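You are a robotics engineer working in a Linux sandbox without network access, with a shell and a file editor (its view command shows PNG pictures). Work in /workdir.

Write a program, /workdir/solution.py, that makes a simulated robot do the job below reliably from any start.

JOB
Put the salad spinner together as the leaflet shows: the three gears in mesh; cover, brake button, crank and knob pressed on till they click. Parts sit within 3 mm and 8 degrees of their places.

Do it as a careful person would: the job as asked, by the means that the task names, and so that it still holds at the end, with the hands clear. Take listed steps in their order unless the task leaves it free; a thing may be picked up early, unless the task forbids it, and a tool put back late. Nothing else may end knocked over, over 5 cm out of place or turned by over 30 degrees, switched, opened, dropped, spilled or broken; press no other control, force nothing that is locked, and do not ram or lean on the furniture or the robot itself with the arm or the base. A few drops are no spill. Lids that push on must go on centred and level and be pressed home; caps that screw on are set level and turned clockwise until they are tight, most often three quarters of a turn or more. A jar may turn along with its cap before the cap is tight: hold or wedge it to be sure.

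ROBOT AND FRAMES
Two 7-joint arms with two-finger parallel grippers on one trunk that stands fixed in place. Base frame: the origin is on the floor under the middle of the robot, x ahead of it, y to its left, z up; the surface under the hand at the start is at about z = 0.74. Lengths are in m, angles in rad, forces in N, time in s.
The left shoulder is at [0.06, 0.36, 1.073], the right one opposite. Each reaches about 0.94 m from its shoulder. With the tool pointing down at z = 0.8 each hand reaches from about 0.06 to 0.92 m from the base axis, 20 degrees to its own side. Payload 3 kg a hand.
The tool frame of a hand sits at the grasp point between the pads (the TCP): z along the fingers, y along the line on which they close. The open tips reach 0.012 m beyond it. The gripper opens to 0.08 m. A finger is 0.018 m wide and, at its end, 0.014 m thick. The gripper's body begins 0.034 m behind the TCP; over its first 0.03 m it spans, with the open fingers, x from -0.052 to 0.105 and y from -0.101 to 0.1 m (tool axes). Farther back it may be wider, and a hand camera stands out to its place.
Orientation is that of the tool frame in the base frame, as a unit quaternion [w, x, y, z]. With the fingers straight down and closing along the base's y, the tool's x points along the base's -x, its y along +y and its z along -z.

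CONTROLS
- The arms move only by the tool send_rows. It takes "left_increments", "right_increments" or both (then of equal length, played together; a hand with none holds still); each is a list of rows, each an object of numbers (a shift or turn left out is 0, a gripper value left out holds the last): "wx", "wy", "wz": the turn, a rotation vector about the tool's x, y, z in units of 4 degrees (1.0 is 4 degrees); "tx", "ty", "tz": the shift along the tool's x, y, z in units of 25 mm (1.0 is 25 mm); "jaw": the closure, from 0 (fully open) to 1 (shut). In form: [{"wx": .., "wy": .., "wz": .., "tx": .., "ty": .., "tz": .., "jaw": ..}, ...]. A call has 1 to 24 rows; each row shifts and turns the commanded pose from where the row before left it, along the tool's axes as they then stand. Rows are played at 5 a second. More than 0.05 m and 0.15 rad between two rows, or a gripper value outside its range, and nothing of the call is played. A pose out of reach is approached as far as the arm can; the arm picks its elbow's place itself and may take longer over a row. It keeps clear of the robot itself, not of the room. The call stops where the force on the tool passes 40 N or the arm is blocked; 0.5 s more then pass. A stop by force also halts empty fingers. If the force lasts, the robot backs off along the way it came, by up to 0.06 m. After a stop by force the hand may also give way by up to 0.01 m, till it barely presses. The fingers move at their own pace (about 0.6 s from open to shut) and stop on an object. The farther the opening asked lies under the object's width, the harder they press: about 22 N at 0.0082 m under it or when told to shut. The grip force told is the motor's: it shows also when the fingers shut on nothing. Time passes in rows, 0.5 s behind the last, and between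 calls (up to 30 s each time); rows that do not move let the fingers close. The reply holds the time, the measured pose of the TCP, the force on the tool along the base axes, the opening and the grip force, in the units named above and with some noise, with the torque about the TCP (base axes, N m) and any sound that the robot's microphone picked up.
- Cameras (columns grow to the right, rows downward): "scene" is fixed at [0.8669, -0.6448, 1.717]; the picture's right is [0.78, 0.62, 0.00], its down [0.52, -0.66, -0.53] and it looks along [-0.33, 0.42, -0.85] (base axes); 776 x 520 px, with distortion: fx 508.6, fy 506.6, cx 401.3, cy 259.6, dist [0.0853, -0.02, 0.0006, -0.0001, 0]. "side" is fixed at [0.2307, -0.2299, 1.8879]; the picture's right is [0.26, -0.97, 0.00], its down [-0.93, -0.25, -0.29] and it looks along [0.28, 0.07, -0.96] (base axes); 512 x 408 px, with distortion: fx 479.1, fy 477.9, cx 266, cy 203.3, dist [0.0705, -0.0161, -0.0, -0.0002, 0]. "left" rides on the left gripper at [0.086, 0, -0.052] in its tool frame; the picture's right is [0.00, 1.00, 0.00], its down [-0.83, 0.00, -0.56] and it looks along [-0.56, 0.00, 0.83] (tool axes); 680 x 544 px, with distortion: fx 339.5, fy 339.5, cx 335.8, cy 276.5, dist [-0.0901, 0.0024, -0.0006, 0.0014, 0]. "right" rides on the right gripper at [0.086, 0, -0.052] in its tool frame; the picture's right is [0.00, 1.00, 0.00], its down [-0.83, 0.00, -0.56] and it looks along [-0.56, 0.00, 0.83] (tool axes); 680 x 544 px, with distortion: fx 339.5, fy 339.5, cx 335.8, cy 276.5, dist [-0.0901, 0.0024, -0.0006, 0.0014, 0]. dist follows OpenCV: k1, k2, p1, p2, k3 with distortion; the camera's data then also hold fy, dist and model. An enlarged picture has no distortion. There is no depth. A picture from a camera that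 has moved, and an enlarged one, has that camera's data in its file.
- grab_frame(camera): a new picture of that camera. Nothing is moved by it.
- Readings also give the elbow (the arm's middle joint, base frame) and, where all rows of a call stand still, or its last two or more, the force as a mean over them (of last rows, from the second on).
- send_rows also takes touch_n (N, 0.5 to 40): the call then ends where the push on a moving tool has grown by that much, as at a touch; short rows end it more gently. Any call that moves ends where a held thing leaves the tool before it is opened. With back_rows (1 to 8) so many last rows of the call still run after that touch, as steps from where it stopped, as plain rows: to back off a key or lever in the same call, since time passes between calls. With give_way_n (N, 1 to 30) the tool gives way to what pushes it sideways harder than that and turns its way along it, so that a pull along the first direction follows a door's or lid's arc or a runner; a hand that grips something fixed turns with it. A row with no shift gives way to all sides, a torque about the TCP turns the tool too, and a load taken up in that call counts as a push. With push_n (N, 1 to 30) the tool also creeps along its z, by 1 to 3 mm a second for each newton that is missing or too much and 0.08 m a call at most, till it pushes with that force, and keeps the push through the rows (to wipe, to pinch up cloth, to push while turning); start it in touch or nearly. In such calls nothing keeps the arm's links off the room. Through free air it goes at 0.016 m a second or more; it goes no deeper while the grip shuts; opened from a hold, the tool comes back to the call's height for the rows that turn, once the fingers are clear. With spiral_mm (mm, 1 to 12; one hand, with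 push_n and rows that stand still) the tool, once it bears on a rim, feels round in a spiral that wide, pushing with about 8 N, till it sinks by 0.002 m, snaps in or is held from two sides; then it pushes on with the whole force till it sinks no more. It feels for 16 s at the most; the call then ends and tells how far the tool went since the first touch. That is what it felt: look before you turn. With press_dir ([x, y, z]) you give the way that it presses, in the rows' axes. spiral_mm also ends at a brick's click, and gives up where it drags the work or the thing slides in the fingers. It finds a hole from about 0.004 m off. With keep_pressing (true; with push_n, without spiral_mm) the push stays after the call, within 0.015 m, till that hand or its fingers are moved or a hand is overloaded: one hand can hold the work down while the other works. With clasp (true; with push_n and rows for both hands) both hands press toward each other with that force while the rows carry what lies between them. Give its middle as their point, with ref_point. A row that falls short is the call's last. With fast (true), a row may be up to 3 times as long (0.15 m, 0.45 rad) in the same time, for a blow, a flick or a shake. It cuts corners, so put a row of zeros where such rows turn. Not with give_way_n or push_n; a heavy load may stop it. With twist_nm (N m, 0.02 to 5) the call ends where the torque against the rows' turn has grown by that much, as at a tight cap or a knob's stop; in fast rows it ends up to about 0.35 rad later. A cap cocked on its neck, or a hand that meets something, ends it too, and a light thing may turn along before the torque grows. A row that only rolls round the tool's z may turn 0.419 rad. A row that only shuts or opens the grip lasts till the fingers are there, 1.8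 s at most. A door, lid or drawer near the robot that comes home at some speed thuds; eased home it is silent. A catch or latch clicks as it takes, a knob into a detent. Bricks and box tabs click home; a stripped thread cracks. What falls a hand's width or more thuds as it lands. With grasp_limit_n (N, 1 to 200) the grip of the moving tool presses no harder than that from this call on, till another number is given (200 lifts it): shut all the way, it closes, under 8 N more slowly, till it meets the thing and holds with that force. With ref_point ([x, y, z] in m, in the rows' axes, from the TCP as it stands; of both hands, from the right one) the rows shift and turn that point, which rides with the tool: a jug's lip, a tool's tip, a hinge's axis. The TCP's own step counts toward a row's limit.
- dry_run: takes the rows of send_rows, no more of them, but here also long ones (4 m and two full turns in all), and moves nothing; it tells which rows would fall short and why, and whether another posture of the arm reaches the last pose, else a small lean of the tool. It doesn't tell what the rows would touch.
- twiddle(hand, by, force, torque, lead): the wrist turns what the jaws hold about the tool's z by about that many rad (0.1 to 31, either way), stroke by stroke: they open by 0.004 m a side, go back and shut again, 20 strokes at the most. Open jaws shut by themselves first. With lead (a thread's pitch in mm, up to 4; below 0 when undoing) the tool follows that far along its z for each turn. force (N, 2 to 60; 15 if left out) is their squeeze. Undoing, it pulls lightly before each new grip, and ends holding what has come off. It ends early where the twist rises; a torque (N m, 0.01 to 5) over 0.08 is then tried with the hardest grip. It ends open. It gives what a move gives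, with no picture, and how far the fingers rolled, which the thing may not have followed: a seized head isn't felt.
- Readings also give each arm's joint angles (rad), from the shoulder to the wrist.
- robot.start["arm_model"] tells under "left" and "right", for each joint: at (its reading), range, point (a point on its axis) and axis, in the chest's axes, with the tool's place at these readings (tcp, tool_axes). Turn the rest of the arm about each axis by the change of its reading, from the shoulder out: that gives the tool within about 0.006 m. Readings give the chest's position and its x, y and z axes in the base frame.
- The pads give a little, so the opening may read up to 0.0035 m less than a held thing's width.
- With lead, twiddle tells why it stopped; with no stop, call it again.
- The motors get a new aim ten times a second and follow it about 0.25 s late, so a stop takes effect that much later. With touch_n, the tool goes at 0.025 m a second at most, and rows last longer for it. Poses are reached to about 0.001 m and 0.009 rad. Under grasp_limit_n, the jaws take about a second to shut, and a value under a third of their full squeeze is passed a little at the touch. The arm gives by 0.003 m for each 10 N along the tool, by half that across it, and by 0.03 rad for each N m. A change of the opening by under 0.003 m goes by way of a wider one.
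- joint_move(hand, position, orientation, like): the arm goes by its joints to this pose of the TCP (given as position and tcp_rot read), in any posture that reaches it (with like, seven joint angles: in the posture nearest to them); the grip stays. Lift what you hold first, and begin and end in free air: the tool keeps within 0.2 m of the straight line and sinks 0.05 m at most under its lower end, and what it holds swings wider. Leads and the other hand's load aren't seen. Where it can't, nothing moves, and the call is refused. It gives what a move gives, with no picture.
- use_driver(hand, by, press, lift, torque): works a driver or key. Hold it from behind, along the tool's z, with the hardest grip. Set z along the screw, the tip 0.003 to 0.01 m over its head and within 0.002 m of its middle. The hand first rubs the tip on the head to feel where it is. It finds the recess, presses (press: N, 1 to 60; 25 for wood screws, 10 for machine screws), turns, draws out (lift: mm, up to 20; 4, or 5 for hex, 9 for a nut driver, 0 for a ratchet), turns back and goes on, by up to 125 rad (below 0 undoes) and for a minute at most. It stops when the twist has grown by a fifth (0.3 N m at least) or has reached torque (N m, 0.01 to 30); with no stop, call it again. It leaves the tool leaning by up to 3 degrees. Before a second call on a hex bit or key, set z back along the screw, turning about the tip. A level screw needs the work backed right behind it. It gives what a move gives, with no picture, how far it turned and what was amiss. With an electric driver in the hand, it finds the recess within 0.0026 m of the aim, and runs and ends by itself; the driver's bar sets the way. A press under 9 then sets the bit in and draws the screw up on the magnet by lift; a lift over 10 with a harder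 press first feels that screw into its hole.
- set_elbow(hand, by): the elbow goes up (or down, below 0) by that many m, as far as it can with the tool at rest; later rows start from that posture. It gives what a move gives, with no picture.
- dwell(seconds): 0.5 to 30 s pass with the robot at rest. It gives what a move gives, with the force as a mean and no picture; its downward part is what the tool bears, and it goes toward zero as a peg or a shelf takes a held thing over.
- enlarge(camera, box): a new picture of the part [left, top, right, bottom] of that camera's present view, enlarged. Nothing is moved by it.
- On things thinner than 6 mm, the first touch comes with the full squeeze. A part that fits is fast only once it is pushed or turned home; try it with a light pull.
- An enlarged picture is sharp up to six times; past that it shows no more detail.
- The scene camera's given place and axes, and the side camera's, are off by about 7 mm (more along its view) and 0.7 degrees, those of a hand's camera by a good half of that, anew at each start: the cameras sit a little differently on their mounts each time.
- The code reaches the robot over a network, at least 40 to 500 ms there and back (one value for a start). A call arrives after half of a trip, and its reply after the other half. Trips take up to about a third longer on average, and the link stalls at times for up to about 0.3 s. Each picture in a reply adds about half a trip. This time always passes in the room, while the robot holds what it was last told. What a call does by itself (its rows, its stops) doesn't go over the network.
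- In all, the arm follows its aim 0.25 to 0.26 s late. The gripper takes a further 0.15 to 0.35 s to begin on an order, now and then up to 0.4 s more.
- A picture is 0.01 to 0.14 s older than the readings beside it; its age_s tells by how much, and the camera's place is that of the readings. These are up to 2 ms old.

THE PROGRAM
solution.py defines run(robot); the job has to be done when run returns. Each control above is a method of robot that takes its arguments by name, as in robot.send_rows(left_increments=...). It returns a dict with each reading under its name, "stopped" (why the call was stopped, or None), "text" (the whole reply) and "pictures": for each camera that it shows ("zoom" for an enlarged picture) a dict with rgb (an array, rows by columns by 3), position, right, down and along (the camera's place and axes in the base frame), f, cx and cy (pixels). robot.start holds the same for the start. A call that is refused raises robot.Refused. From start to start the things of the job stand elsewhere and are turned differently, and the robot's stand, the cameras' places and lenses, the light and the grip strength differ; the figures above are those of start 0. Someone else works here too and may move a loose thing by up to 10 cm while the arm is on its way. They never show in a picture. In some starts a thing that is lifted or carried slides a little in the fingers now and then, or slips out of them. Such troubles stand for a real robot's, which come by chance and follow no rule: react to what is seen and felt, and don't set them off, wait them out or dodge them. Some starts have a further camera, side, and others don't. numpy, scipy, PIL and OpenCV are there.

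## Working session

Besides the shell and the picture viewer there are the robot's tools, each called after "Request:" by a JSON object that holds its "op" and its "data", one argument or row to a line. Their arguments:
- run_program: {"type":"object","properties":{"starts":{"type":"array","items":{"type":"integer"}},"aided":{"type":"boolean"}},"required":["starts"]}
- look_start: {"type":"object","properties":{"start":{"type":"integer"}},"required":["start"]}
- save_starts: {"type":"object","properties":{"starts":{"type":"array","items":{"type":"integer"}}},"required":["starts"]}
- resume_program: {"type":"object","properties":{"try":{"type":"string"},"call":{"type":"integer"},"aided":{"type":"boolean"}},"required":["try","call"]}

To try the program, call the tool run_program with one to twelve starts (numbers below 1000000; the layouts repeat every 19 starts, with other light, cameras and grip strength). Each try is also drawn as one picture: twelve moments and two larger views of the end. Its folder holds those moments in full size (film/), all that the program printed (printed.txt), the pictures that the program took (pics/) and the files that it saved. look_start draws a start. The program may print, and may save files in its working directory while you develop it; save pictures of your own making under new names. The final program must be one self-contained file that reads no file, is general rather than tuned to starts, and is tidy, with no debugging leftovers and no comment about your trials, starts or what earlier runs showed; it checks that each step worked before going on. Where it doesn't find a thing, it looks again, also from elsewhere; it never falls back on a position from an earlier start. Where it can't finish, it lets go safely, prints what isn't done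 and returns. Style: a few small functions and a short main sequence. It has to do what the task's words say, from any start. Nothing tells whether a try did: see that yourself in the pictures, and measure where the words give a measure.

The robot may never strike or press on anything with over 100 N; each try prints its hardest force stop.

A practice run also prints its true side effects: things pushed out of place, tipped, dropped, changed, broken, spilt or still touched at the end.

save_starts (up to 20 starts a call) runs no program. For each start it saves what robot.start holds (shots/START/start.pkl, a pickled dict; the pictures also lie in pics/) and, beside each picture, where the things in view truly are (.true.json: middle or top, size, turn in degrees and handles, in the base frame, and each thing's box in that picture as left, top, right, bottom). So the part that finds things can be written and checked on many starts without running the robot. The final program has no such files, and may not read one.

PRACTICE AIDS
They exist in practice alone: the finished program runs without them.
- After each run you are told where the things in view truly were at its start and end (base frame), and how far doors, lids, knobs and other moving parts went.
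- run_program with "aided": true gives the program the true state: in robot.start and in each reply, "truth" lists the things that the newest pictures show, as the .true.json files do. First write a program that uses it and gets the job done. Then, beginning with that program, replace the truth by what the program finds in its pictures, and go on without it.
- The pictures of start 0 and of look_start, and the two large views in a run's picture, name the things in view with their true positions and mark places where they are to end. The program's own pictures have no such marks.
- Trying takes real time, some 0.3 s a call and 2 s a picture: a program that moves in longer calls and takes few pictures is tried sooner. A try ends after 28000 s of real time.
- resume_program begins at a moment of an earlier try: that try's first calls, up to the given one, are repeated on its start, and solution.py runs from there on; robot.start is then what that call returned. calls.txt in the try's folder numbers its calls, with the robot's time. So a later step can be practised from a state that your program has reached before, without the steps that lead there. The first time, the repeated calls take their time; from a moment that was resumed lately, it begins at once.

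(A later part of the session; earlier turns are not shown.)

Request:
{"op": "run_program", "data": {
  "starts": [1038,1039,1040,1041,1042,1043,1044,1045,1046,1047,1048,1049]
}}

```text
start 1038: the program ran to its end; ended at 1487 s after 686 calls; force stops 0; side effects: none; picture: runs/036_start1038/film.png
truly, at the start (base frame, m): spinner bowl middle [0.486, -0.033, 0.784], turned -85.0 degrees; spinner basket middle [0.422, 0.481, 0.78], turned 31.0 degrees; drive disc middle [0.505, 0.249, 0.775], turned -104.0 degrees; spinner lid middle [0.521, -0.244, 0.768], turned -89.0 degrees; small gear middle [0.696, 0.267, 0.744], turned -86.0 degrees; idler gear middle [0.294, 0.182, 0.745], turned 50.0 degrees; large gear middle [0.334, -0.074, 0.76], turned 67.0 degrees; gear cover middle [0.558, -0.464, 0.771], turned -134.0 degrees; brake button middle [0.365, -0.306, 0.763], turned 36.0 degrees; spinner crank middle [0.302, -0.195, 0.753], turned -146.0 degrees; spinner knob middle [0.362, -0.476, 0.766], turned -90.0 degrees; spinner leaflet middle [0.763, -0.004, 0.873], turned -98.0 degrees; prep board middle [0.472, 0.263, 0.746], turned -92.0 degrees; prep board middle [0.48, -0.322, 0.746], turned -89.0 degrees
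truly, at the end (base frame, m): spinner bowl middle [0.484, -0.035, 0.784], turned -85.0 degrees; spinner basket middle [0.485, -0.035, 0.782], turned 31.0 degrees; drive disc middle [0.485, -0.035, 0.829], turned -92.0 degrees; spinner lid middle [0.484, -0.036, 0.838], turned -92.0 degrees; small gear middle [0.484, -0.035, 0.847], turned -92.0 degrees; idler gear middle [0.503, -0.052, 0.847], turned 32.0 degrees; large gear middle [0.484, -0.081, 0.863], turned 83.0 degrees; gear cover middle [0.484, -0.064, 0.851], turned -91.0 degrees; brake button middle [0.486, 0.018, 0.843], turned 37.0 degrees; spinner crank middle [0.488, -0.063, 0.884], turned 80.0 degrees; spinner knob middle [0.491, -0.044, 0.892], turned -99.0 degrees
lid: it slipped out of the fingers
large gear: it slipped out of the fingers
crank: it slipped out of the fingers
The salad spinner is put together.

start 1039: the program ran to its end; ended at 1161 s after 604 calls; force stops 0; side effects: none; picture: runs/036_start1039/film.png
truly, at the start (base frame, m): spinner bowl middle [0.677, -0.005, 0.784], turned -96.0 degrees; spinner basket middle [0.824, 0.376, 0.786], turned -11.0 degrees; drive disc middle [0.654, 0.2, 0.775], turned -178.0 degrees; spinner lid middle [0.719, -0.235, 0.768], turned 103.0 degrees; small gear middle [0.501, 0.328, 0.744], turned 156.0 degrees; idler gear middle [0.691, 0.441, 0.757], turned -71.0 degrees; large gear middle [0.572, 0.428, 0.772], turned 123.0 degrees; gear cover middle [0.583, -0.5, 0.766], turned -43.0 degrees; brake button middle [0.529, 0.11, 0.751], turned 70.0 degrees; spinner crank middle [0.502, 0.053, 0.753], turned 77.0 degrees; spinner knob middle [0.802, -0.378, 0.766], turned -17.0 degrees; prep board middle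 [0.674, -0.287, 0.746], turned -91.0 degrees; prep board middle [0.7, 0.277, 0.746], turned -88.0 degrees; spinner leaflet middle [0.988, -0.05, 0.873], turned -80.0 degrees
truly, at the end (base frame, m): spinner bowl middle [0.677, -0.005, 0.784], turned -96.0 degrees; spinner basket middle [0.677, -0.005, 0.782], turned -28.0 degrees; drive disc middle [0.677, -0.005, 0.829], turned -94.0 degrees; spinner lid middle [0.676, -0.005, 0.838], turned -92.0 degrees; small gear middle [0.676, -0.004, 0.847], turned 86.0 degrees; idler gear middle [0.694, -0.021, 0.847], turned -90.0 degrees; large gear middle [0.675, -0.05, 0.863], turned 86.0 degrees; gear cover middle [0.675, -0.033, 0.851], turned -92.0 degrees; brake button middle [0.678, 0.049, 0.843], turned 69.0 degrees; spinner crank middle [0.676, -0.032, 0.884], turned 86.0 degrees; spinner knob middle [0.678, -0.012, 0.892], turned -24.0 degrees
small gear: it slipped out of the fingers
cover: it slipped out of the fingers
cover: it slipped out of the fingers
The salad spinner is put together.

start 1040: the program ran to its end; ended at 870 s after 487 calls; force stops 0; side effects: none; picture: runs/036_start1040/film.png
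truly, at the start (base frame, m): spinner bowl middle [0.526, -0.143, 0.784], turned -89.0 degrees; spinner basket middle [0.618, 0.289, 0.786], turned 177.0 degrees; drive disc middle [0.584, 0.041, 0.775], turned -90.0 degrees; spinner lid middle [0.531, -0.344, 0.768], turned -172.0 degrees; small gear middle [0.348, -0.002, 0.744], turned 171.0 degrees; idler gear middle [0.408, -0.015, 0.757], turned -50.0 degrees; large gear middle [0.364, 0.174, 0.76], turned -89.0 degrees; gear cover middle [0.686, -0.516, 0.768], turned -18.0 degrees; brake button middle [0.676, -0.175, 0.751], turned 156.0 degrees; spinner crank middle [0.376, -0.322, 0.759], turned 172.0 degrees; spinner knob middle [0.386, -0.564, 0.754], turned -108.0 degrees; prep board middle [0.534, -0.421, 0.746], turned -90.0 degrees; prep board middle [0.534, 0.131, 0.746], turned -90.0 degrees
truly, at the end (base frame, m): spinner bowl middle [0.435, -0.144, 0.784], turned -89.0 degrees; spinner basket middle [0.435, -0.144, 0.782], turned -180.0 degrees; drive disc middle [0.435, -0.144, 0.829], turned -63.0 degrees; spinner lid middle [0.435, -0.145, 0.838], turned -63.0 degrees; small gear middle [0.435, -0.144, 0.847], turned 116.0 degrees; idler gear middle [0.459, -0.15, 0.847], turned -29.0 degrees; large gear middle [0.456, -0.185, 0.863], turned -64.0 degrees; gear cover middle [0.447, -0.17, 0.851], turned -63.0 degrees; brake button middle [0.41, -0.097, 0.843], turned -89.0 degrees; spinner crank middle [0.448, -0.168, 0.884], turned 116.0 degrees; spinner knob middle [0.439, -0.151, 0.892], turned -83.0 degrees; prep board middle [0.534, -0.421, 0.746], turned -90.0 degrees
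The salad spinner is put together.

start 1041: the program ran to its end; ended at 1115 s after 586 calls; force stops 0; side effects: none; picture: runs/036_start1041/film.png
truly, at the start (base frame, m): spinner bowl middle [0.583, -0.148, 0.784], turned -87.0 degrees; spinner basket middle [0.655, 0.275, 0.786], turned 17.0 degrees; drive disc middle [0.634, 0.041, 0.775], turned -90.0 degrees; spinner lid middle [0.626, -0.343, 0.768], turned -90.0 degrees; small gear middle [0.404, 0.136, 0.744], turned 74.0 degrees; idler gear middle [0.48, 0.242, 0.757], turned 51.0 degrees; large gear middle [0.41, -0.135, 0.76], turned -97.0 degrees; gear cover middle [0.495, -0.621, 0.767], turned -94.0 degrees; brake button middle [0.427, -0.457, 0.751], turned -31.0 degrees; spinner crank middle [0.44, -0.295, 0.761], turned -172.0 degrees; spinner knob middle [0.511, -0.474, 0.766], turned 12.0 degrees; prep board middle [0.584, -0.421, 0.746], turned -90.0 degrees; prep board middle [0.584, 0.131, 0.746], turned -90.0 degrees; spinner leaflet middle [0.879, -0.198, 0.873], turned -83.0 degrees
truly, at the end (base frame, m): spinner bowl middle [0.583, -0.148, 0.784], turned -87.0 degrees; spinner basket middle [0.582, -0.148, 0.782], turned 28.0 degrees; drive disc middle [0.582, -0.148, 0.829], turned -32.0 degrees; spinner lid middle [0.582, -0.148, 0.838], turned -121.0 degrees; small gear middle [0.583, -0.147, 0.847], turned 58.0 degrees; idler gear middle [0.591, -0.171, 0.847], turned 33.0 degrees; large gear middle [0.559, -0.186, 0.863], turned -123.0 degrees; gear cover middle [0.568, -0.172, 0.851], turned -121.0 degrees; brake button middle [0.61, -0.101, 0.843], turned -2.0 degrees; spinner crank middle [0.569, -0.171, 0.884], turned 56.0 degrees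; spinner knob middle [0.58, -0.155, 0.892], turned 9.0 degrees; prep board middle [0.584, -0.421, 0.746], turned -90.0 degrees
basket: it is no longer where it was seen
cover: it slipped out of the fingers
knob: it is no longer where it was seen
The salad spinner is put together.

start 1042: the program ran to its end; ended at 1013 s after 593 calls; force stops 0; side effects: none; picture: runs/036_start1042/film.png
truly, at the start (base frame, m): spinner bowl middle [0.687, 0.058, 0.784], turned -90.0 degrees; spinner basket middle [0.553, 0.237, 0.786], turned 179.0 degrees; drive disc middle [0.726, 0.254, 0.775], turned -87.0 degrees; spinner lid middle [0.727, -0.148, 0.768], turned -94.0 degrees; small gear middle [0.677, 0.45, 0.756], turned 165.0 degrees; idler gear middle [0.659, 0.395, 0.757], turned 17.0 degrees; large gear middle [0.552, 0.026, 0.76], turned -54.0 degrees; gear cover middle [0.554, -0.175, 0.771], turned 63.0 degrees; brake button middle [0.506, -0.369, 0.751], turned 176.0 degrees; spinner crank middle [0.832, -0.351, 0.753], turned 134.0 degrees; spinner knob middle [0.642, -0.384, 0.766], turned 127.0 degrees; prep board middle [0.672, 0.341, 0.746], turned -87.0 degrees; prep board middle [0.68, -0.223, 0.746], turned -94.0 degrees
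truly, at the end (base frame, m): spinner bowl middle [0.688, 0.059, 0.784], turned -89.0 degrees; spinner basket middle [0.687, 0.06, 0.782], turned 177.0 degrees; drive disc middle [0.688, 0.06, 0.829], turned -62.0 degrees; spinner lid middle [0.688, 0.059, 0.838], turned -60.0 degrees; small gear middle [0.688, 0.06, 0.847], turned 116.0 degrees; idler gear middle [0.712, 0.056, 0.847], turned 2.0 degrees; large gear middle [0.711, 0.021, 0.863], turned -61.0 degrees; gear cover middle [0.702, 0.035, 0.851], turned -60.0 degrees; brake button middle [0.661, 0.106, 0.843], turned -125.0 degrees; spinner crank middle [0.702, 0.037, 0.884], turned 120.0 degrees; spinner knob middle [0.693, 0.054, 0.892], turned 134.0 degrees
disc: it slipped out of the fingers
disc: it is no longer where it was seen
cover: it slipped out of the fingers
The salad spinner is put together.

start 1043: the program ran to its end; ended at 1028 s after 534 calls; force stops 0; side effects: none; picture: runs/036_start1043/film.png
truly, at the start (base frame, m): spinner bowl middle [0.631, 0.099, 0.784], turned -92.0 degrees; spinner basket middle [0.742, 0.534, 0.786], turned -58.0 degrees; drive disc middle [0.684, 0.291, 0.775], turned -90.0 degrees; spinner lid middle [0.676, -0.093, 0.768], turned -90.0 degrees; small gear middle [0.462, 0.326, 0.744], turned -160.0 degrees; idler gear middle [0.54, 0.291, 0.757], turned -158.0 degrees; large gear middle [0.452, 0.199, 0.76], turned -112.0 degrees; gear cover middle [0.658, -0.273, 0.771], turned 22.0 degrees; brake button middle [0.462, -0.055, 0.751], turned 30.0 degrees; spinner crank middle [0.788, -0.298, 0.759], turned -39.0 degrees; spinner knob middle [0.568, -0.368, 0.754], turned 87.0 degrees; prep board middle [0.634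, 0.381, 0.746], turned -90.0 degrees; prep board middle [0.634, -0.171, 0.746], turned -90.0 degrees
truly, at the end (base frame, m): spinner bowl middle [0.62, 0.136, 0.784], turned -91.0 degrees; spinner basket middle [0.62, 0.137, 0.782], turned -62.0 degrees; drive disc middle [0.62, 0.136, 0.829], turned -62.0 degrees; spinner lid middle [0.62, 0.136, 0.838], turned -65.0 degrees; small gear middle [0.62, 0.136, 0.847], turned 119.0 degrees; idler gear middle [0.644, 0.131, 0.847], turned -154.0 degrees; large gear middle [0.64, 0.096, 0.863], turned -157.0 degrees; gear cover middle [0.632, 0.111, 0.851], turned -64.0 degrees; brake button middle [0.597, 0.185, 0.843], turned 24.0 degrees; spinner crank middle [0.633, 0.113, 0.884], turned 113.0 degrees; spinner knob middle [0.625, 0.131, 0.892], turned 76.0 degrees
basket: there is no way to take hold of it
The salad spinner is put together.

start 1044: the program ran to its end; ended at 877 s after 516 calls; force stops 0; side effects: none; picture: runs/036_start1044/film.png
truly, at the start (base frame, m): spinner bowl middle [0.535, -0.091, 0.784], turned -93.0 degrees; spinner basket middle [0.601, 0.351, 0.786], turned 151.0 degrees; drive disc middle [0.576, 0.095, 0.775], turned -91.0 degrees; spinner lid middle [0.576, -0.293, 0.768], turned -90.0 degrees; small gear middle [0.465, 0.278, 0.756], turned -125.0 degrees; idler gear middle [0.368, -0.081, 0.745], turned 109.0 degrees; large gear middle [0.344, -0.155, 0.76], turned 131.0 degrees; gear cover middle [0.679, -0.472, 0.769], turned 73.0 degrees; brake button middle [0.371, -0.462, 0.751], turned 152.0 degrees; spinner crank middle [0.529, -0.565, 0.753], turned 162.0 degrees; spinner knob middle [0.39, -0.351, 0.754], turned -78.0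 degrees; prep board middle [0.534, -0.371, 0.746], turned -90.0 degrees; prep board middle [0.528, 0.186, 0.746], turned -91.0 degrees; spinner leaflet middle [0.803, -0.099, 0.873], turned -93.0 degrees
truly, at the end (base frame, m): spinner bowl middle [0.535, -0.091, 0.784], turned -93.0 degrees; spinner basket middle [0.535, -0.091, 0.782], turned 150.0 degrees; drive disc middle [0.535, -0.091, 0.829], turned -89.0 degrees; spinner lid middle [0.536, -0.091, 0.838], turned -85.0 degrees; small gear middle [0.536, -0.092, 0.847], turned -90.0 degrees; idler gear middle [0.556, -0.106, 0.847], turned -171.0 degrees; large gear middle [0.539, -0.136, 0.863], turned 90.0 degrees; gear cover middle [0.538, -0.119, 0.851], turned -85.0 degrees; brake button middle [0.531, -0.037, 0.843], turned -145.0 degrees; spinner crank middle [0.54, -0.118, 0.884], turned 90.0 degrees; spinner knob middle [0.54, -0.098, 0.892], turned -73.0 degrees
The salad spinner is put together.

start 1045: the program ran to its end; ended at 947 s after 470 calls; force stops 0; side effects: none; picture: runs/036_start1045/film.png
truly, at the start (base frame, m): spinner bowl middle [0.596, -0.099, 0.784], turned -89.0 degrees; spinner basket middle [0.656, 0.299, 0.786], turned -14.0 degrees; drive disc middle [0.667, 0.091, 0.775], turned -180.0 degrees; spinner lid middle [0.632, -0.306, 0.768], turned -176.0 degrees; small gear middle [0.417, 0.33, 0.744], turned -113.0 degrees; idler gear middle [0.452, 0.071, 0.754], turned -156.0 degrees; large gear middle [0.519, 0.118, 0.772], turned 176.0 degrees; gear cover middle [0.666, -0.553, 0.769], turned -113.0 degrees; brake button middle [0.542, -0.526, 0.763], turned 44.0 degrees; spinner crank middle [0.441, -0.102, 0.753], turned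 -63.0 degrees; spinner knob middle [0.557, -0.448, 0.766], turned 38.0 degrees; prep board middle [0.59, 0.179, 0.746], turned -91.0 degrees; prep board middle [0.587, -0.37, 0.746], turned -91.0 degrees; spinner leaflet middle [0.873, -0.022, 0.873], turned -93.0 degrees
truly, at the end (base frame, m): spinner bowl middle [0.596, -0.098, 0.784], turned -90.0 degrees; spinner basket middle [0.596, -0.098, 0.782], turned -5.0 degrees; drive disc middle [0.596, -0.097, 0.829], turned 177.0 degrees; spinner lid middle [0.596, -0.097, 0.838], turned -90.0 degrees; small gear middle [0.596, -0.097, 0.847], turned -93.0 degrees; idler gear middle [0.615, -0.112, 0.847], turned -177.0 degrees; large gear middle [0.596, -0.142, 0.863], turned 178.0 degrees; gear cover middle [0.596, -0.125, 0.851], turned -90.0 degrees; brake button middle [0.596, -0.043, 0.843], turned 51.0 degrees; spinner crank middle [0.596, -0.124, 0.884], turned 89.0 degrees; spinner knob middle [0.596, -0.104, 0.892], turned 37.0 degrees
The salad spinner is put together.

start 1046: the program ran to its end; ended at 654 s after 336 calls; force stops 0; side effects: spinner idler on the floor; picture: runs/036_start1046/film.png
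truly, at the start (base frame, m): spinner bowl middle [0.589, 0.005, 0.784], turned -90.0 degrees; spinner basket middle [0.641, 0.426, 0.786], turned 77.0 degrees; drive disc middle [0.634, 0.191, 0.775], turned -90.0 degrees; spinner lid middle [0.626, -0.193, 0.768], turned -90.0 degrees; small gear middle [0.427, 0.372, 0.744], turned -28.0 degrees; idler gear middle [0.453, 0.454, 0.752], turned 22.0 degrees; large gear middle [0.437, 0.075, 0.76], turned 38.0 degrees; gear cover middle [0.714, -0.405, 0.769], turned -55.0 degrees; brake button middle [0.458, -0.309, 0.763], turned -102.0 degrees; spinner crank middle [0.404, -0.112, 0.753], turned -74.0 degrees; spinner knob middle [0.411, -0.237, 0.752], turned -99.0 degrees; prep board middle [0.584, -0.271, 0.746], turned -90.0 degrees; prep board middle [0.584, 0.281, 0.746], turned -90.0 degrees
truly, at the end (base frame, m): spinner bowl middle [0.589, 0.005, 0.784], turned -90.0 degrees; spinner basket middle [0.588, 0.005, 0.782], turned 91.0 degrees; drive disc middle [0.588, 0.005, 0.829], turned -87.0 degrees; spinner lid middle [0.588, 0.005, 0.838], turned -88.0 degrees; small gear middle [0.588, 0.005, 0.847], turned -87.0 degrees; idler gear middle [0.273, 0.174, 0.004], turned 120.0 degrees; large gear middle [0.437, 0.075, 0.76], turned 38.0 degrees; gear cover middle [0.714, -0.405, 0.769], turned -55.0 degrees; brake button middle [0.458, -0.309, 0.763], turned -102.0 degrees; spinner crank middle [0.404, -0.112, 0.753], turned -74.0 degrees; spinner knob middle [0.411, -0.237, 0.752], turned -99.0 degrees
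idler gear: it slipped out of the fingers
Stopped because the idler gear is nowhere to be seen. Not fitted: idler gear, large gear, cover, brake button, crank, knob.

start 1047: the program ran to its end; ended at 919 s after 543 calls; force stops 0; side effects: none; picture: runs/036_start1047/film.png
truly, at the start (base frame, m): spinner bowl middle [0.486, -0.094, 0.784], turned -94.0 degrees; spinner basket middle [0.58, 0.351, 0.786], turned -46.0 degrees; drive disc middle [0.533, 0.132, 0.775], turned 28.0 degrees; spinner lid middle [0.526, -0.293, 0.768], turned -90.0 degrees; small gear middle [0.328, 0.104, 0.744], turned 49.0 degrees; idler gear middle [0.302, 0.26, 0.745], turned 75.0 degrees; large gear middle [0.388, 0.368, 0.767], turned 64.0 degrees; gear cover middle [0.631, -0.479, 0.768], turned 179.0 degrees; brake button middle [0.616, -0.172, 0.751], turned 111.0 degrees; spinner crank middle [0.295, -0.204, 0.753], turned -43.0 degrees; spinner knob middle [0.391, -0.313, 0.766], turned -125.0 degrees; prep board middle [0.48, 0.187, 0.746], turned -87.0 degrees; spinner leaflet middle [0.783, -0.134, 0.873], turned -78.0 degrees; prep board middle [0.484, -0.371, 0.746], turned -90.0 degrees
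truly, at the end (base frame, m): spinner bowl middle [0.486, -0.094, 0.784], turned -94.0 degrees; spinner basket middle [0.486, -0.094, 0.782], turned -57.0 degrees; drive disc middle [0.486, -0.094, 0.829], turned 3.0 degrees; spinner lid middle [0.485, -0.094, 0.838], turned -87.0 degrees; small gear middle [0.486, -0.094, 0.847], turned 94.0 degrees; idler gear middle [0.506, -0.109, 0.847], turned 33.0 degrees; large gear middle [0.488, -0.139, 0.863], turned 93.0 degrees; gear cover middle [0.487, -0.122, 0.851], turned -87.0 degrees; brake button middle [0.483, -0.04, 0.843], turned 82.0 degrees; spinner crank middle [0.487, -0.121, 0.884], turned 93.0 degrees; spinner knob middle [0.486, -0.101, 0.892], turned -125.0 degrees
lid: it is no longer where it was seen
The salad spinner is put together.

start 1048: the program ran to its end; ended at 1187 s after 586 calls; force stops 1, the hardest at 40 N; side effects: none; picture: runs/036_start1048/film.png
truly, at the start (base frame, m): spinner bowl middle [0.546, -0.044, 0.784], turned -89.0 degrees; spinner basket middle [0.584, 0.362, 0.786], turned -132.0 degrees; drive disc middle [0.584, 0.141, 0.775], turned -90.0 degrees; spinner lid middle [0.575, -0.237, 0.768], turned -90.0 degrees; small gear middle [0.412, 0.449, 0.744], turned -47.0 degrees; idler gear middle [0.385, 0.397, 0.745], turned 89.0 degrees; large gear middle [0.451, 0.133, 0.772], turned -144.0 degrees; gear cover middle [0.645, -0.428, 0.771], turned 104.0 degrees; brake button middle [0.696, -0.287, 0.751], turned -25.0 degrees; spinner crank middle [0.363, -0.033, 0.753], turned 19.0 degrees; spinner knob middle [0.518, -0.522, 0.754], turned -57.0 degrees; prep board middle [0.533, -0.316, 0.746], turned -90.0 degrees; prep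 board middle [0.534, 0.231, 0.746], turned -90.0 degrees; spinner leaflet middle [0.828, -0.062, 0.873], turned -89.0 degrees
truly, at the end (base frame, m): spinner bowl middle [0.546, -0.044, 0.784], turned -89.0 degrees; spinner basket middle [0.545, -0.044, 0.782], turned -119.0 degrees; drive disc middle [0.545, -0.044, 0.829], turned -58.0 degrees; spinner lid middle [0.544, -0.043, 0.838], turned -59.0 degrees; small gear middle [0.545, -0.043, 0.847], turned -58.0 degrees; idler gear middle [0.569, -0.047, 0.847], turned 91.0 degrees; large gear middle [0.568, -0.081, 0.863], turned -148.0 degrees; gear cover middle [0.559, -0.067, 0.851], turned -59.0 degrees; brake button middle [0.517, 0.003, 0.843], turned 33.0 degrees; spinner crank middle [0.559, -0.066, 0.884], turned 122.0 degrees; spinner knob middle [0.548, -0.049, 0.892], turned -39.0 degrees
knob: it has shifted in the fingers
Stopped because the knob is nowhere to be seen. Not fitted: knob.

start 1049: the program ran to its end; ended at 982 s after 508 calls; force stops 0; side effects: none; picture: runs/036_start1049/film.png
truly, at the start (base frame, m): spinner bowl middle [0.639, -0.095, 0.784], turned -90.0 degrees; spinner basket middle [0.694, 0.371, 0.783], turned -165.0 degrees; drive disc middle [0.684, 0.091, 0.775], turned -90.0 degrees; spinner lid middle [0.676, -0.293, 0.768], turned -90.0 degrees; small gear middle [0.449, 0.096, 0.744], turned 48.0 degrees; idler gear middle [0.475, 0.035, 0.745], turned -171.0 degrees; large gear middle [0.514, 0.386, 0.76], turned -34.0 degrees; gear cover middle [0.703, -0.575, 0.767], turned -115.0 degrees; brake button middle [0.486, -0.488, 0.751], turned 95.0 degrees; spinner crank middle [0.467, -0.243, 0.753], turned 8.0 degrees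; spinner knob middle [0.557, -0.337, 0.766], turned 55.0 degrees; prep board middle [0.634, 0.181, 0.746], turned -90.0 degrees; prep board middle [0.634, -0.371, 0.746], turned -90.0 degrees
truly, at the end (base frame, m): spinner bowl middle [0.639, -0.095, 0.784], turned -90.0 degrees; spinner basket middle [0.639, -0.095, 0.782], turned -179.0 degrees; drive disc middle [0.639, -0.094, 0.829], turned -63.0 degrees; spinner lid middle [0.639, -0.094, 0.838], turned -61.0 degrees; small gear middle [0.639, -0.094, 0.847], turned 120.0 degrees; idler gear middle [0.663, -0.098, 0.847], turned 179.0 degrees; large gear middle [0.661, -0.133, 0.863], turned -61.0 degrees; gear cover middle [0.653, -0.118, 0.851], turned -61.0 degrees; brake button middle [0.612, -0.047, 0.843], turned -171.0 degrees; spinner crank middle [0.653, -0.117, 0.884], turned 119.0 degrees; spinner knob middle [0.643, -0.1, 0.892], turned 59.0 degrees
large gear: it is no longer where it was seen
The salad spinner is put together.
```

```bash
cd /workdir && tail -60 runs/036_start1048/calls.txt | cut -c1-260; ls runs/036_start1048/ runs/036_start1048/pics | tail -30
```

```text
527 1005.2 s send_rows
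528 1005.4 s enlarge
529 1005.7 s dry_run
530 1009.4 s send_rows
531 1009.5 s enlarge
532 1023.6 s send_rows
533 1028.0 s send_rows
534 1028.2 s enlarge
535 1031.2 s send_rows
536 1031.4 s enlarge
537 1034.5 s send_rows
538 1034.7 s enlarge
539 1037.4 s send_rows
540 1041.9 s send_rows
541 1042.1 s enlarge
542 1045.0 s send_rows
543 1045.2 s enlarge
544 1048.4 s send_rows
545 1048.5 s enlarge
546 1053.8 s send_rows
547 1054.0 s dry_run
548 1058.7 s send_rows
549 1058.9 s enlarge
550 1059.2 s dry_run
551 1062.9 s send_rows
552 1063.1 s enlarge
553 1077.6 s send_rows
554 1077.8 s dry_run
555 1082.1 s send_rows
556 1082.4 s enlarge
557 1082.7 s dry_run
558 1087.1 s send_rows
559 1087.2 s enlarge
560 1096.9 s dry_run
561 1102.0 s send_rows
562 1102.2 s enlarge
563 1102.5 s dry_run
564 1104.7 s send_rows
565 1104.9 s enlarge
566 1113.9 s dry_run
567 1116.7 s send_rows
568 1116.8 s enlarge
569 1117.2 s dry_run
570 1120.8 s send_rows
571 1121.0 s enlarge
572 1136.2 s send_rows
573 1136.4 s dry_run
574 1141.1 s send_rows
575 1141.2 s enlarge
576 1141.5 s dry_run
577 1145.2 s send_rows
578 1145.4 s enlarge
579 1161.3 s send_rows
580 1161.5 s dry_run
581 1167.2 s send_rows
582 1167.4 s enlarge
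583 1167.7 s dry_run
584 1171.7 s send_rows
585 1171.9 s enlarge
586 1186.6 s send_rows
594_zoom.json
594_zoom.png
596_zoom.json
596_zoom.png
598_zoom.json
598_zoom.png
602_zoom.json
602_zoom.png
605_zoom.json
605_zoom.png
610_zoom.json
610_zoom.png
613_zoom.json
613_zoom.png
616_zoom.json
616_zoom.png
619_zoom.json
619_zoom.png
622_zoom.json
622_zoom.png
625_zoom.json
625_zoom.png
630_zoom.json
630_zoom.png
633_zoom.json
633_zoom.png
637_zoom.json
637_zoom.png
640_zoom.json
640_zoom.png
```

```bash
cd /workdir && sed -n 1325,1624p solution.py
```

```text
            return hold, T, turn
    return None


def plan(bench, part):
    """The arm, hold, goal and turn for taking the part to its place or to a free spot (no turn); None if none does."""
    T, relief = bench.poses[part], bench.relief(without=[part])
    for ways in (functools.partial(holds, step=15), functools.partial(holds, step=5), pinches):
        options = {arm: list(ways(bench, arm, part)) for arm in bench.arms_for(T[:3, 3], bench.hints[BOWL])}
        offers = [seats(bench, part)] if part.base in bench.stack else []
        for offer, arm in itertools.product([*offers, rests(bench, part, relief)], options):
            way = options[arm] and choose(bench.use(arm), T, options[arm], offer, relief)
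            if way:
                return arm, *way
    return None


def shoves(bench, part):
    """The ways to slide the spinner away from a part, with open fingers at its rim: (cost, arm, from, to, shift)."""
    middle, point = bench.poses[BOWL][:3, 3], bench.hints[part]
    relief, around = bench.relief(), bench.relief(without=[part, *bench.stack])
    for turn, length in itertools.product(spins(range(0, 360, 15)), (0.02, 0.03, 0.04)):
        way, shift = turn[:3, 0], length * turn[:3, 0]
        gain = np.linalg.norm((middle + shift - point)[:2]) - np.linalg.norm((middle - point)[:2])
        if gain < 0.008 or np.linalg.norm(bench.slid + shift) > 0.042 or around.room(pose(middle + shift), WALL) < 0:
            continue
        for arm, flip in itertools.product(bench.arms, spins((0, 180))):
            touch = pose(middle - 0.0863 * way + 0.092 * UP) @ turn @ flip @ DOWN
            start, end = pose(-0.015 * way) @ touch, pose(shift) @ touch
            cost = arm.strain(start) + arm.strain(end) + squeeze(relief, start, 0.08) + squeeze(around, end, 0.08)
            if cost < np.inf and squeeze(relief, pose(-0.003 * way) @ touch, 0.08) < np.inf:
                yield cost - gain / (2 * MM), arm, start, end, shift


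# ---------------------------------------------------------------- handling

def pick(bench, arm, part, hold):
    """Takes hold of the part, after a last look that it is still there; returns its pose in the tool frame."""
    T = bench.poses[part]
    goal = T @ hold.tool
    arm.open(hold.width + 8 * MM)
    bench.travel(arm, hold.backed(goal, 0.035))
    last_look(bench, arm, part)
    arm.move(hold.backed(goal, 0.02), 0.03, touch_n=4)
    arm.settle(hold.backed(goal, 0.02))
    if not arm.move(hold.backed(goal, 0.002), 0.015, touch_n=3) and arm.tool[2, 3] > goal[2, 3] + 4 * MM:
        raise Setback('a finger met something')
    arm.move(goal, 0.005, touch_n=2)
    arm.open(0)
    if arm.opening < 4 * MM or not hold.rough and abs(arm.opening + MM - hold.width) > 2.5 * MM:
        raise Setback('the fingers did not close on it')
    held = inv(arm.tool) @ T
    return pose((0, -(held @ hold.tool)[1, 3], 0)) @ held


def draw_out(bench, arm, part, held):
    """Brings the part and the fingers out from under the bowl's rim, so that they do not lift the spinner."""
    points = apply(arm.tool, np.concatenate([apply(held, part.shape.cloud), hand_cloud(round(arm.opening, 2))]))
    radii = np.linalg.norm((points - bench.hints[BOWL])[:, :2], axis=1)
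    under = np.max(0.095 - radii, where=points[:, 2] < TABLE + 0.08, initial=0)
    outward = (bench.hints[part] - bench.hints[BOWL]) * (1, 1, 0)
    if under and np.linalg.norm(outward) > 0.06:
        arm.move(pose(under * unit(outward) + 0.012 * UP) @ arm.tool, 0.02, touch_n=5)


def in_hand(arm, part, held):
    """The part's pose in the tool frame as the camera sees it now; it may have slid."""
    view = arm.picture(apply(rise(-6 * MM) @ arm.tool @ held, part.shape.middle), part.shape.radius + 0.012)
    fits = []
    for slid, swung in itertools.product((0, 6, 12, 18), (0, 12, -12)):
        guess = view.tool @ rise(PAD) @ pitch(swung * DEG) @ rise(slid * MM - PAD) @ held
        fits.append(polish(part.shape, guess, [view], reach=5 * MM, doubt=(2, 2, 2, 5, 5, 5)))
        if fits[-1][1] > SURE:
            break
    T, found = max(fits, key=second)
    if found < SEEN:
        raise Setback('it has shifted in the fingers')
    return inv(view.tool) @ T


def wiggle(arm, reach, angle):
    """Rows that move the tool once along a small figure of eight and turn it to and fro about the vertical."""
    point = arm.tool[:3, 3]
    sways = [(np.sin(a), np.sin(2 * a)) for a in np.linspace(0, 2 * np.pi, 17)[1:]]
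    return arm.rows([pose(point + (reach * u, reach * v, 0)) @ spin(angle * v) @ pose(-point) @ arm.tool
                     for u, v in sways])


def press(arm, part, goal, insist):
    """Lowers the part till it touches and presses it home, harder only once it is nearly there; tells whether it is."""
    heard = len(arm.sounds)
    arm.move(rise(-2 * MM) @ goal, 0.006, touch_n=3)
    for force, restless in ((3, False), (4, True), (7, False), (7, True), (12, False)):
        arm.push(force, wiggle(arm, 0.8 * MM, 4 * DEG) if restless else STILL)
        gap = (arm.tool[2, 3] - goal[2, 3]) / MM
        home = ('snap' in arm.sounds[heard:] and abs(gap) < 5) if part.clicks else abs(gap) < 2.5
        if home or not insist or gap < -3 or restless and gap > (6 if part.clicks else 0):
            break
    return home


def press_on(bench, part):
    """Presses with shut fingers on a part that stands in its place but may not have clicked."""
    point = apply(bench.poses[part], np.array(part.clicks) * MM)
    arm, relief = bench.use(bench.arms_for(point)[0]), bench.relief()
    goal = min((pose(point) @ turn @ rise(0.02) @ DOWN for turn in spins(range(0, 360, 15))),
               key=lambda T: arm.strain(T) + squeeze(relief, rise(-5 * MM) @ T, 0))
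    arm.open(0)
    bench.travel(arm, goal)
    arm.move(rise(-0.012) @ goal, 0.006, touch_n=3)
    arm.push(8)
    arm.move(rise(0.02) @ goal, 0.03)
    bench.clicked.add(part)


def let_go(bench, arm, part, held):
    """Eases off the push, so that the fingertips do not scrape as they open, and lifts the hand."""
    bench.note(part, arm.tool @ held)
    if arm.force[2] > 1.5:
        arm.move(rise(0.3 * MM * arm.force[2]) @ arm.tool, 0.01)
    arm.open(arm.opening + 4.5 * MM)
    arm.move(rise(0.035) @ arm.tool, 0.04)


def insert(bench, arm, part, held, turn):
    """Carries the part over its place, aims by camera and presses it home."""
    hover, width = rise((part.sink + 25) * MM), arm.opening
    bench.travel(arm, hover @ seat_of(bench, part, turn) @ inv(held), apply(held, part.shape.cloud))
    for attempt in range(4):
        held = in_hand(arm, part, held)
        if LID in bench.stack:
            view = arm.picture(seat_of(bench, part, turn)[:3, 3], 0.065)
            view.covers.append((part.shape, view.tool @ held))
            if not follow(bench, [view], (part.base, part.mate and part.mate[0])):
                raise Setback('the spinner is no longer where it was seen')
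        hidden_turn = 30 * attempt if part is DISC else 0  # the disc's hexagon socket does not show from above
        goal = seat_of(bench, part, turn + hidden_turn) @ inv(held)
        above = rise((part.sink + 3) * MM) @ goal
        arm.move(above, 0.02, touch_n=4)
        arm.settle(above)
        home = press(arm, part, goal, insist=part is not DISC or attempt > 1)
        if home:
            bench.clicked.add(part)
        if home or arm.opening < width - 3 * MM:  # then the fingers have slid off it
            return let_go(bench, arm, part, held)
        arm.move(hover @ goal, 0.02)
    raise Setback('it would not go on')


def set_down(bench, arm, part, held, rest):
    goal = rest @ inv(held)
    bench.travel(arm, rise(0.025) @ goal, apply(held, part.shape.cloud))
    arm.move(rise(-0.008) @ goal, 0.008, touch_n=2)
    let_go(bench, arm, part, held)
    del bench.poses[part]


def free_hand(bench, arm, part, hold, held):
    """After a setback: sets the part down if it is still held, and lifts the hand clear."""
    if held is not None and arm.opening > 4 * MM:
        now, relief = Hold(inv(held), arm.opening), bench.relief()
        try:
            way = choose(arm, arm.tool @ held, [(0, now)], rests(bench, part, relief), relief)
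            if way:
                return set_down(bench, arm, part, held, way[1])
            arm.move(rise(TABLE - arm.tool[2, 3]) @ arm.tool, 0.015, touch_n=3)
        except Setback:
            pass
    if held is not None:
        bench.lose(part)
    if arm.opening < hold.width + 4 * MM:
        arm.open(hold.width + 8 * MM)
    arm.move(hold.backed(arm.tool, 0.05), 0.04)


def shove(bench, arm, start, end, shift):
    """Slides the spinner along with open fingers at its rim, unless it comes up against something."""
    arm.open(0.08)
    bench.travel(arm, start)
    for _ in range(10):  # a jerk of the bowl may end the call early
        if arm.move(end, 0.01, touch_n=7) or np.linalg.norm(arm.force) > 6:
            break
    moved = unit(shift) * max(0, np.linalg.norm(shift) - distance(arm.tool, end))
    move_stack(bench, pose(moved))
    bench.slid += moved
    arm.move(pose(-0.015 * unit(shift)) @ arm.tool, 0.03)


def make_room(bench, part):
    """Moves the spinner a little aside if the part lies boxed in next to it."""
    offset = bench.hints[part] - bench.poses[BOWL][:3, 3]
    if offset[2] < 0.05 and 0.06 < np.linalg.norm(offset[:2]) < 0.17:
        inspect(bench, part)
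        for _, arm, start, end, shift in sorted(shoves(bench, part), key=first)[:8]:
            if bench.use(arm).reaches(rise(0.08) @ start, start, end):
                return shove(bench, arm, start, end, shift)


def transfer(bench, part):
    """Takes the part to its place or, if no hold allows that, to a free spot from where one does."""
    way = plan(bench, part)
    if way is None:
        make_room(bench, part)
        bench.poses.pop(part, None)
        raise Setback('there is no way to take hold of it')
    arm, hold, goal, turn = way
    held, grasp = None, bench.poses[part] @ hold.tool
    try:
        held = pick(bench, arm, part, hold)
        draw_out(bench, arm, part, held)
        if turn is None:
            set_down(bench, arm, part, held, goal)
        else:
            insert(bench, arm, part, held, turn)
    except Setback:
        bench.mishaps.append(grasp)
        free_hand(bench, arm, part, hold, held)
        raise


# ---------------------------------------------------------------- the job

def take_stock(bench):
    """Charts the table, calibrates the hand cameras and finds the parts; the bowl once more at the end."""
    survey(bench)
    chart(bench)
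    for arm in bench.arms:
        calibrate(bench, arm)
    chart(bench)
    find(bench, BOWL)
    for part in (DISC, LID, BASKET, LARGE, IDLER, BUTTON, SMALL, COVER, CRANK, KNOB):
        if part not in bench.poses:
            with contextlib.suppress(Setback, Stuck):  # it is looked for again when its turn comes
                find(bench, part)
    find(bench, BOWL)


def advance(bench, part):
    """Takes the next step with this part; tells whether none was left to take."""
    T = bench.poses[part] if part in bench.poses else find(bench, part)
    if distance(T, seat_of(bench, part, 0)) > 0.04 or not part.clicks:
        bench.clicked.discard(part)
    seated, clicked = in_place(bench, part), part in bench.clicked
    if part.base not in bench.stack and T[2, 3] < TABLE + 0.025:
        fit(bench, part.base)
    elif not (seated or clicked):
        transfer(bench, part)
    elif part.clicks and not (seated and clicked):
        press_on(bench, part)
    else:
        return True
    return False


def fit(bench, part):
    """Puts the part in its place and sees that it sits there; tries again after setbacks."""
    for attempt in range(13):
        try:
            if attempt:
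                inspect(bench, part)
            if advance(bench, part):
                bench.stack.append(part)
                return
        except Setback as setback:
            print(f'{part.name}: {setback}')
    raise Stuck(f'the {part.name} would not go into its place')


def recheck(bench, part):
    """Sees that a part fitted earlier still sits in its place, and fits it again if not."""
    bench.stack.remove(part)
    with contextlib.suppress(Setback):
        inspect(bench, part)
    fit(bench, part)


def secure(bench):
    """Presses the parts that click on once more if one was heard to come loose."""
    if any('pop' in arm.sounds for arm in bench.arms):
        for part in (COVER, BUTTON, CRANK, KNOB):
            press_on(bench, part)


def run(robot):
    bench = Bench(robot)
    try:
        take_stock(bench)
        for part in STEPS:
            if part is COVER:
                recheck(bench, SMALL)
                recheck(bench, IDLER)
            fit(bench, part)
        secure(bench)
        print('The salad spinner is put together.')
    except (Setback, Stuck) as trouble:
        missing = [part.name for part in STEPS if part not in bench.stack]
        print(f'Stopped because {trouble}. Not fitted: {", ".join(missing) or "nothing"}.')
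    for arm in bench.arms:
        with contextlib.suppress(Setback):
            bench.park(arm)
```

```bash
cd /workdir && ls runs/036_start1048/ runs/036_start1048/film; sed -n 455,527p runs/036_start1048/calls.txt | tr '\n' ';' | cut -c1-3000; echo; ls runs/036_start1048/pics | grep png | tr '\n' ' ' | tail -c 1500; cat runs/036_start1048/printed.txt
```

```text
runs/036_start1048/:
calls.txt
film
film.png
pics
printed.txt
solution.py

runs/036_start1048/film:
00_0s.png
01_41s.png
02_83s.png
03_143s.png
04_208s.png
05_293s.png
06_371s.png
07_512s.png
08_705s.png
09_875s.png
10_1024s.png
11_1187s.png
455 804.9 s send_rows;456 805.0 s enlarge;457 806.7 s dry_run;458 809.4 s send_rows;459 810.7 s send_rows;460 812.5 s send_rows;461 817.7 s send_rows;462 819.0 s send_rows;463 821.1 s send_rows;464 822.5 s send_rows;465 822.8 s dry_run;466 826.4 s send_rows;467 826.6 s enlarge;468 826.9 s dry_run;469 830.6 s send_rows;470 830.7 s enlarge;471 833.4 s dry_run;472 836.0 s send_rows;473 836.2 s enlarge;474 836.6 s dry_run;475 840.2 s send_rows;476 840.4 s enlarge;477 854.6 s send_rows;478 858.7 s send_rows;479 858.8 s enlarge;480 861.8 s send_rows;481 862.0 s enlarge;482 865.0 s send_rows;483 865.1 s enlarge;484 867.8 s send_rows;485 871.8 s send_rows;486 872.0 s enlarge;487 875.0 s send_rows;488 875.1 s enlarge;489 878.1 s send_rows;490 878.3 s enlarge;491 880.7 s dry_run;492 884.6 s send_rows;493 884.7 s enlarge;494 885.0 s dry_run;495 888.7 s send_rows;496 888.9 s enlarge;497 900.1 s dry_run;498 905.4 s send_rows;499 905.5 s enlarge;500 905.9 s dry_run;501 911.2 s send_rows;502 911.4 s enlarge;503 921.9 s dry_run;504 925.0 s send_rows;505 925.1 s enlarge;506 925.4 s dry_run;507 929.5 s send_rows;508 929.6 s enlarge;509 944.9 s send_rows;510 945.1 s dry_run;511 950.3 s send_rows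;512 950.4 s enlarge;513 950.7 s dry_run;514 954.5 s send_rows;515 954.7 s enlarge;516 970.2 s send_rows;517 970.5 s dry_run;518 976.8 s send_rows;519 977.0 s enlarge;520 977.2 s dry_run;521 981.0 s send_rows;522 981.1 s enlarge;523 996.2 s send_rows;524 997.5 s send_rows;525 1001.8 s joint_move;526 1002.0 s dry_run;527 1005.2 s send_rows;

.png 048_zoom.png 052_zoom.png 056_zoom.png 059_zoom.png 063_zoom.png 067_zoom.png 072_zoom.png 076_zoom.png 082_zoom.png 085_zoom.png 091_zoom.png 095_zoom.png 100_zoom.png 103_zoom.png 108_zoom.png 111_zoom.png 116_zoom.png 119_zoom.png 123_zoom.png 126_zoom.png 130_zoom.png 133_zoom.png 137_zoom.png 140_zoom.png 146_zoom.png 157_zoom.png 170_zoom.png 174_zoom.png 179_zoom.png 187_zoom.png 197_zoom.png 212_zoom.png 215_zoom.png 222_zoom.png 231_zoom.png 247_zoom.png 250_zoom.png 257_zoom.png 267_zoom.png 268_zoom.png 280_zoom.png 283_zoom.png 289_zoom.png 300_zoom.png 301_zoom.png 315_zoom.png 319_zoom.png 327_zoom.png 338_zoom.png 339_zoom.png 354_zoom.png 357_zoom.png 360_zoom.png 363_zoom.png 366_zoom.png 369_zoom.png 376_zoom.png 389_zoom.png 390_zoom.png 406_zoom.png 409_zoom.png 415_zoom.png 427_zoom.png 428_zoom.png 442_zoom.png 446_zoom.png 451_zoom.png 461_zoom.png 462_zoom.png 477_zoom.png 480_zoom.png 485_zoom.png 494_zoom.png 495_zoom.png 504_zoom.png 515_zoom.png 519_zoom.png 522_zoom.png 525_zoom.png 528_zoom.png 530_zoom.png 532_zoom.png 535_zoom.png 538_zoom.png 540_zoom.png 543_zoom.png 546_zoom.png 549_zoom.png 552_zoom.png 556_zoom.png 559_zoom.png 563_zoom.png 566_zoom.png 571_zoom.png 574_zoom.png 580_zoom.png 583_zoom.png 587_zoom.png 589_zoom.png 591_zoom.png 594_zoom.png 596_zoom.png 598_zoom.png 602_zoom.png 605_zoom.png 610_zoom.png 613_zoom.png 616_zoom.png 619_zoom.png 622_zoom.png 625_zoom.png 630_zoom.png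 633_zoom.png 637_zoom.png 640_zoom.png knob: it has shifted in the fingers
Stopped because the knob is nowhere to be seen. Not fitted: knob.
```

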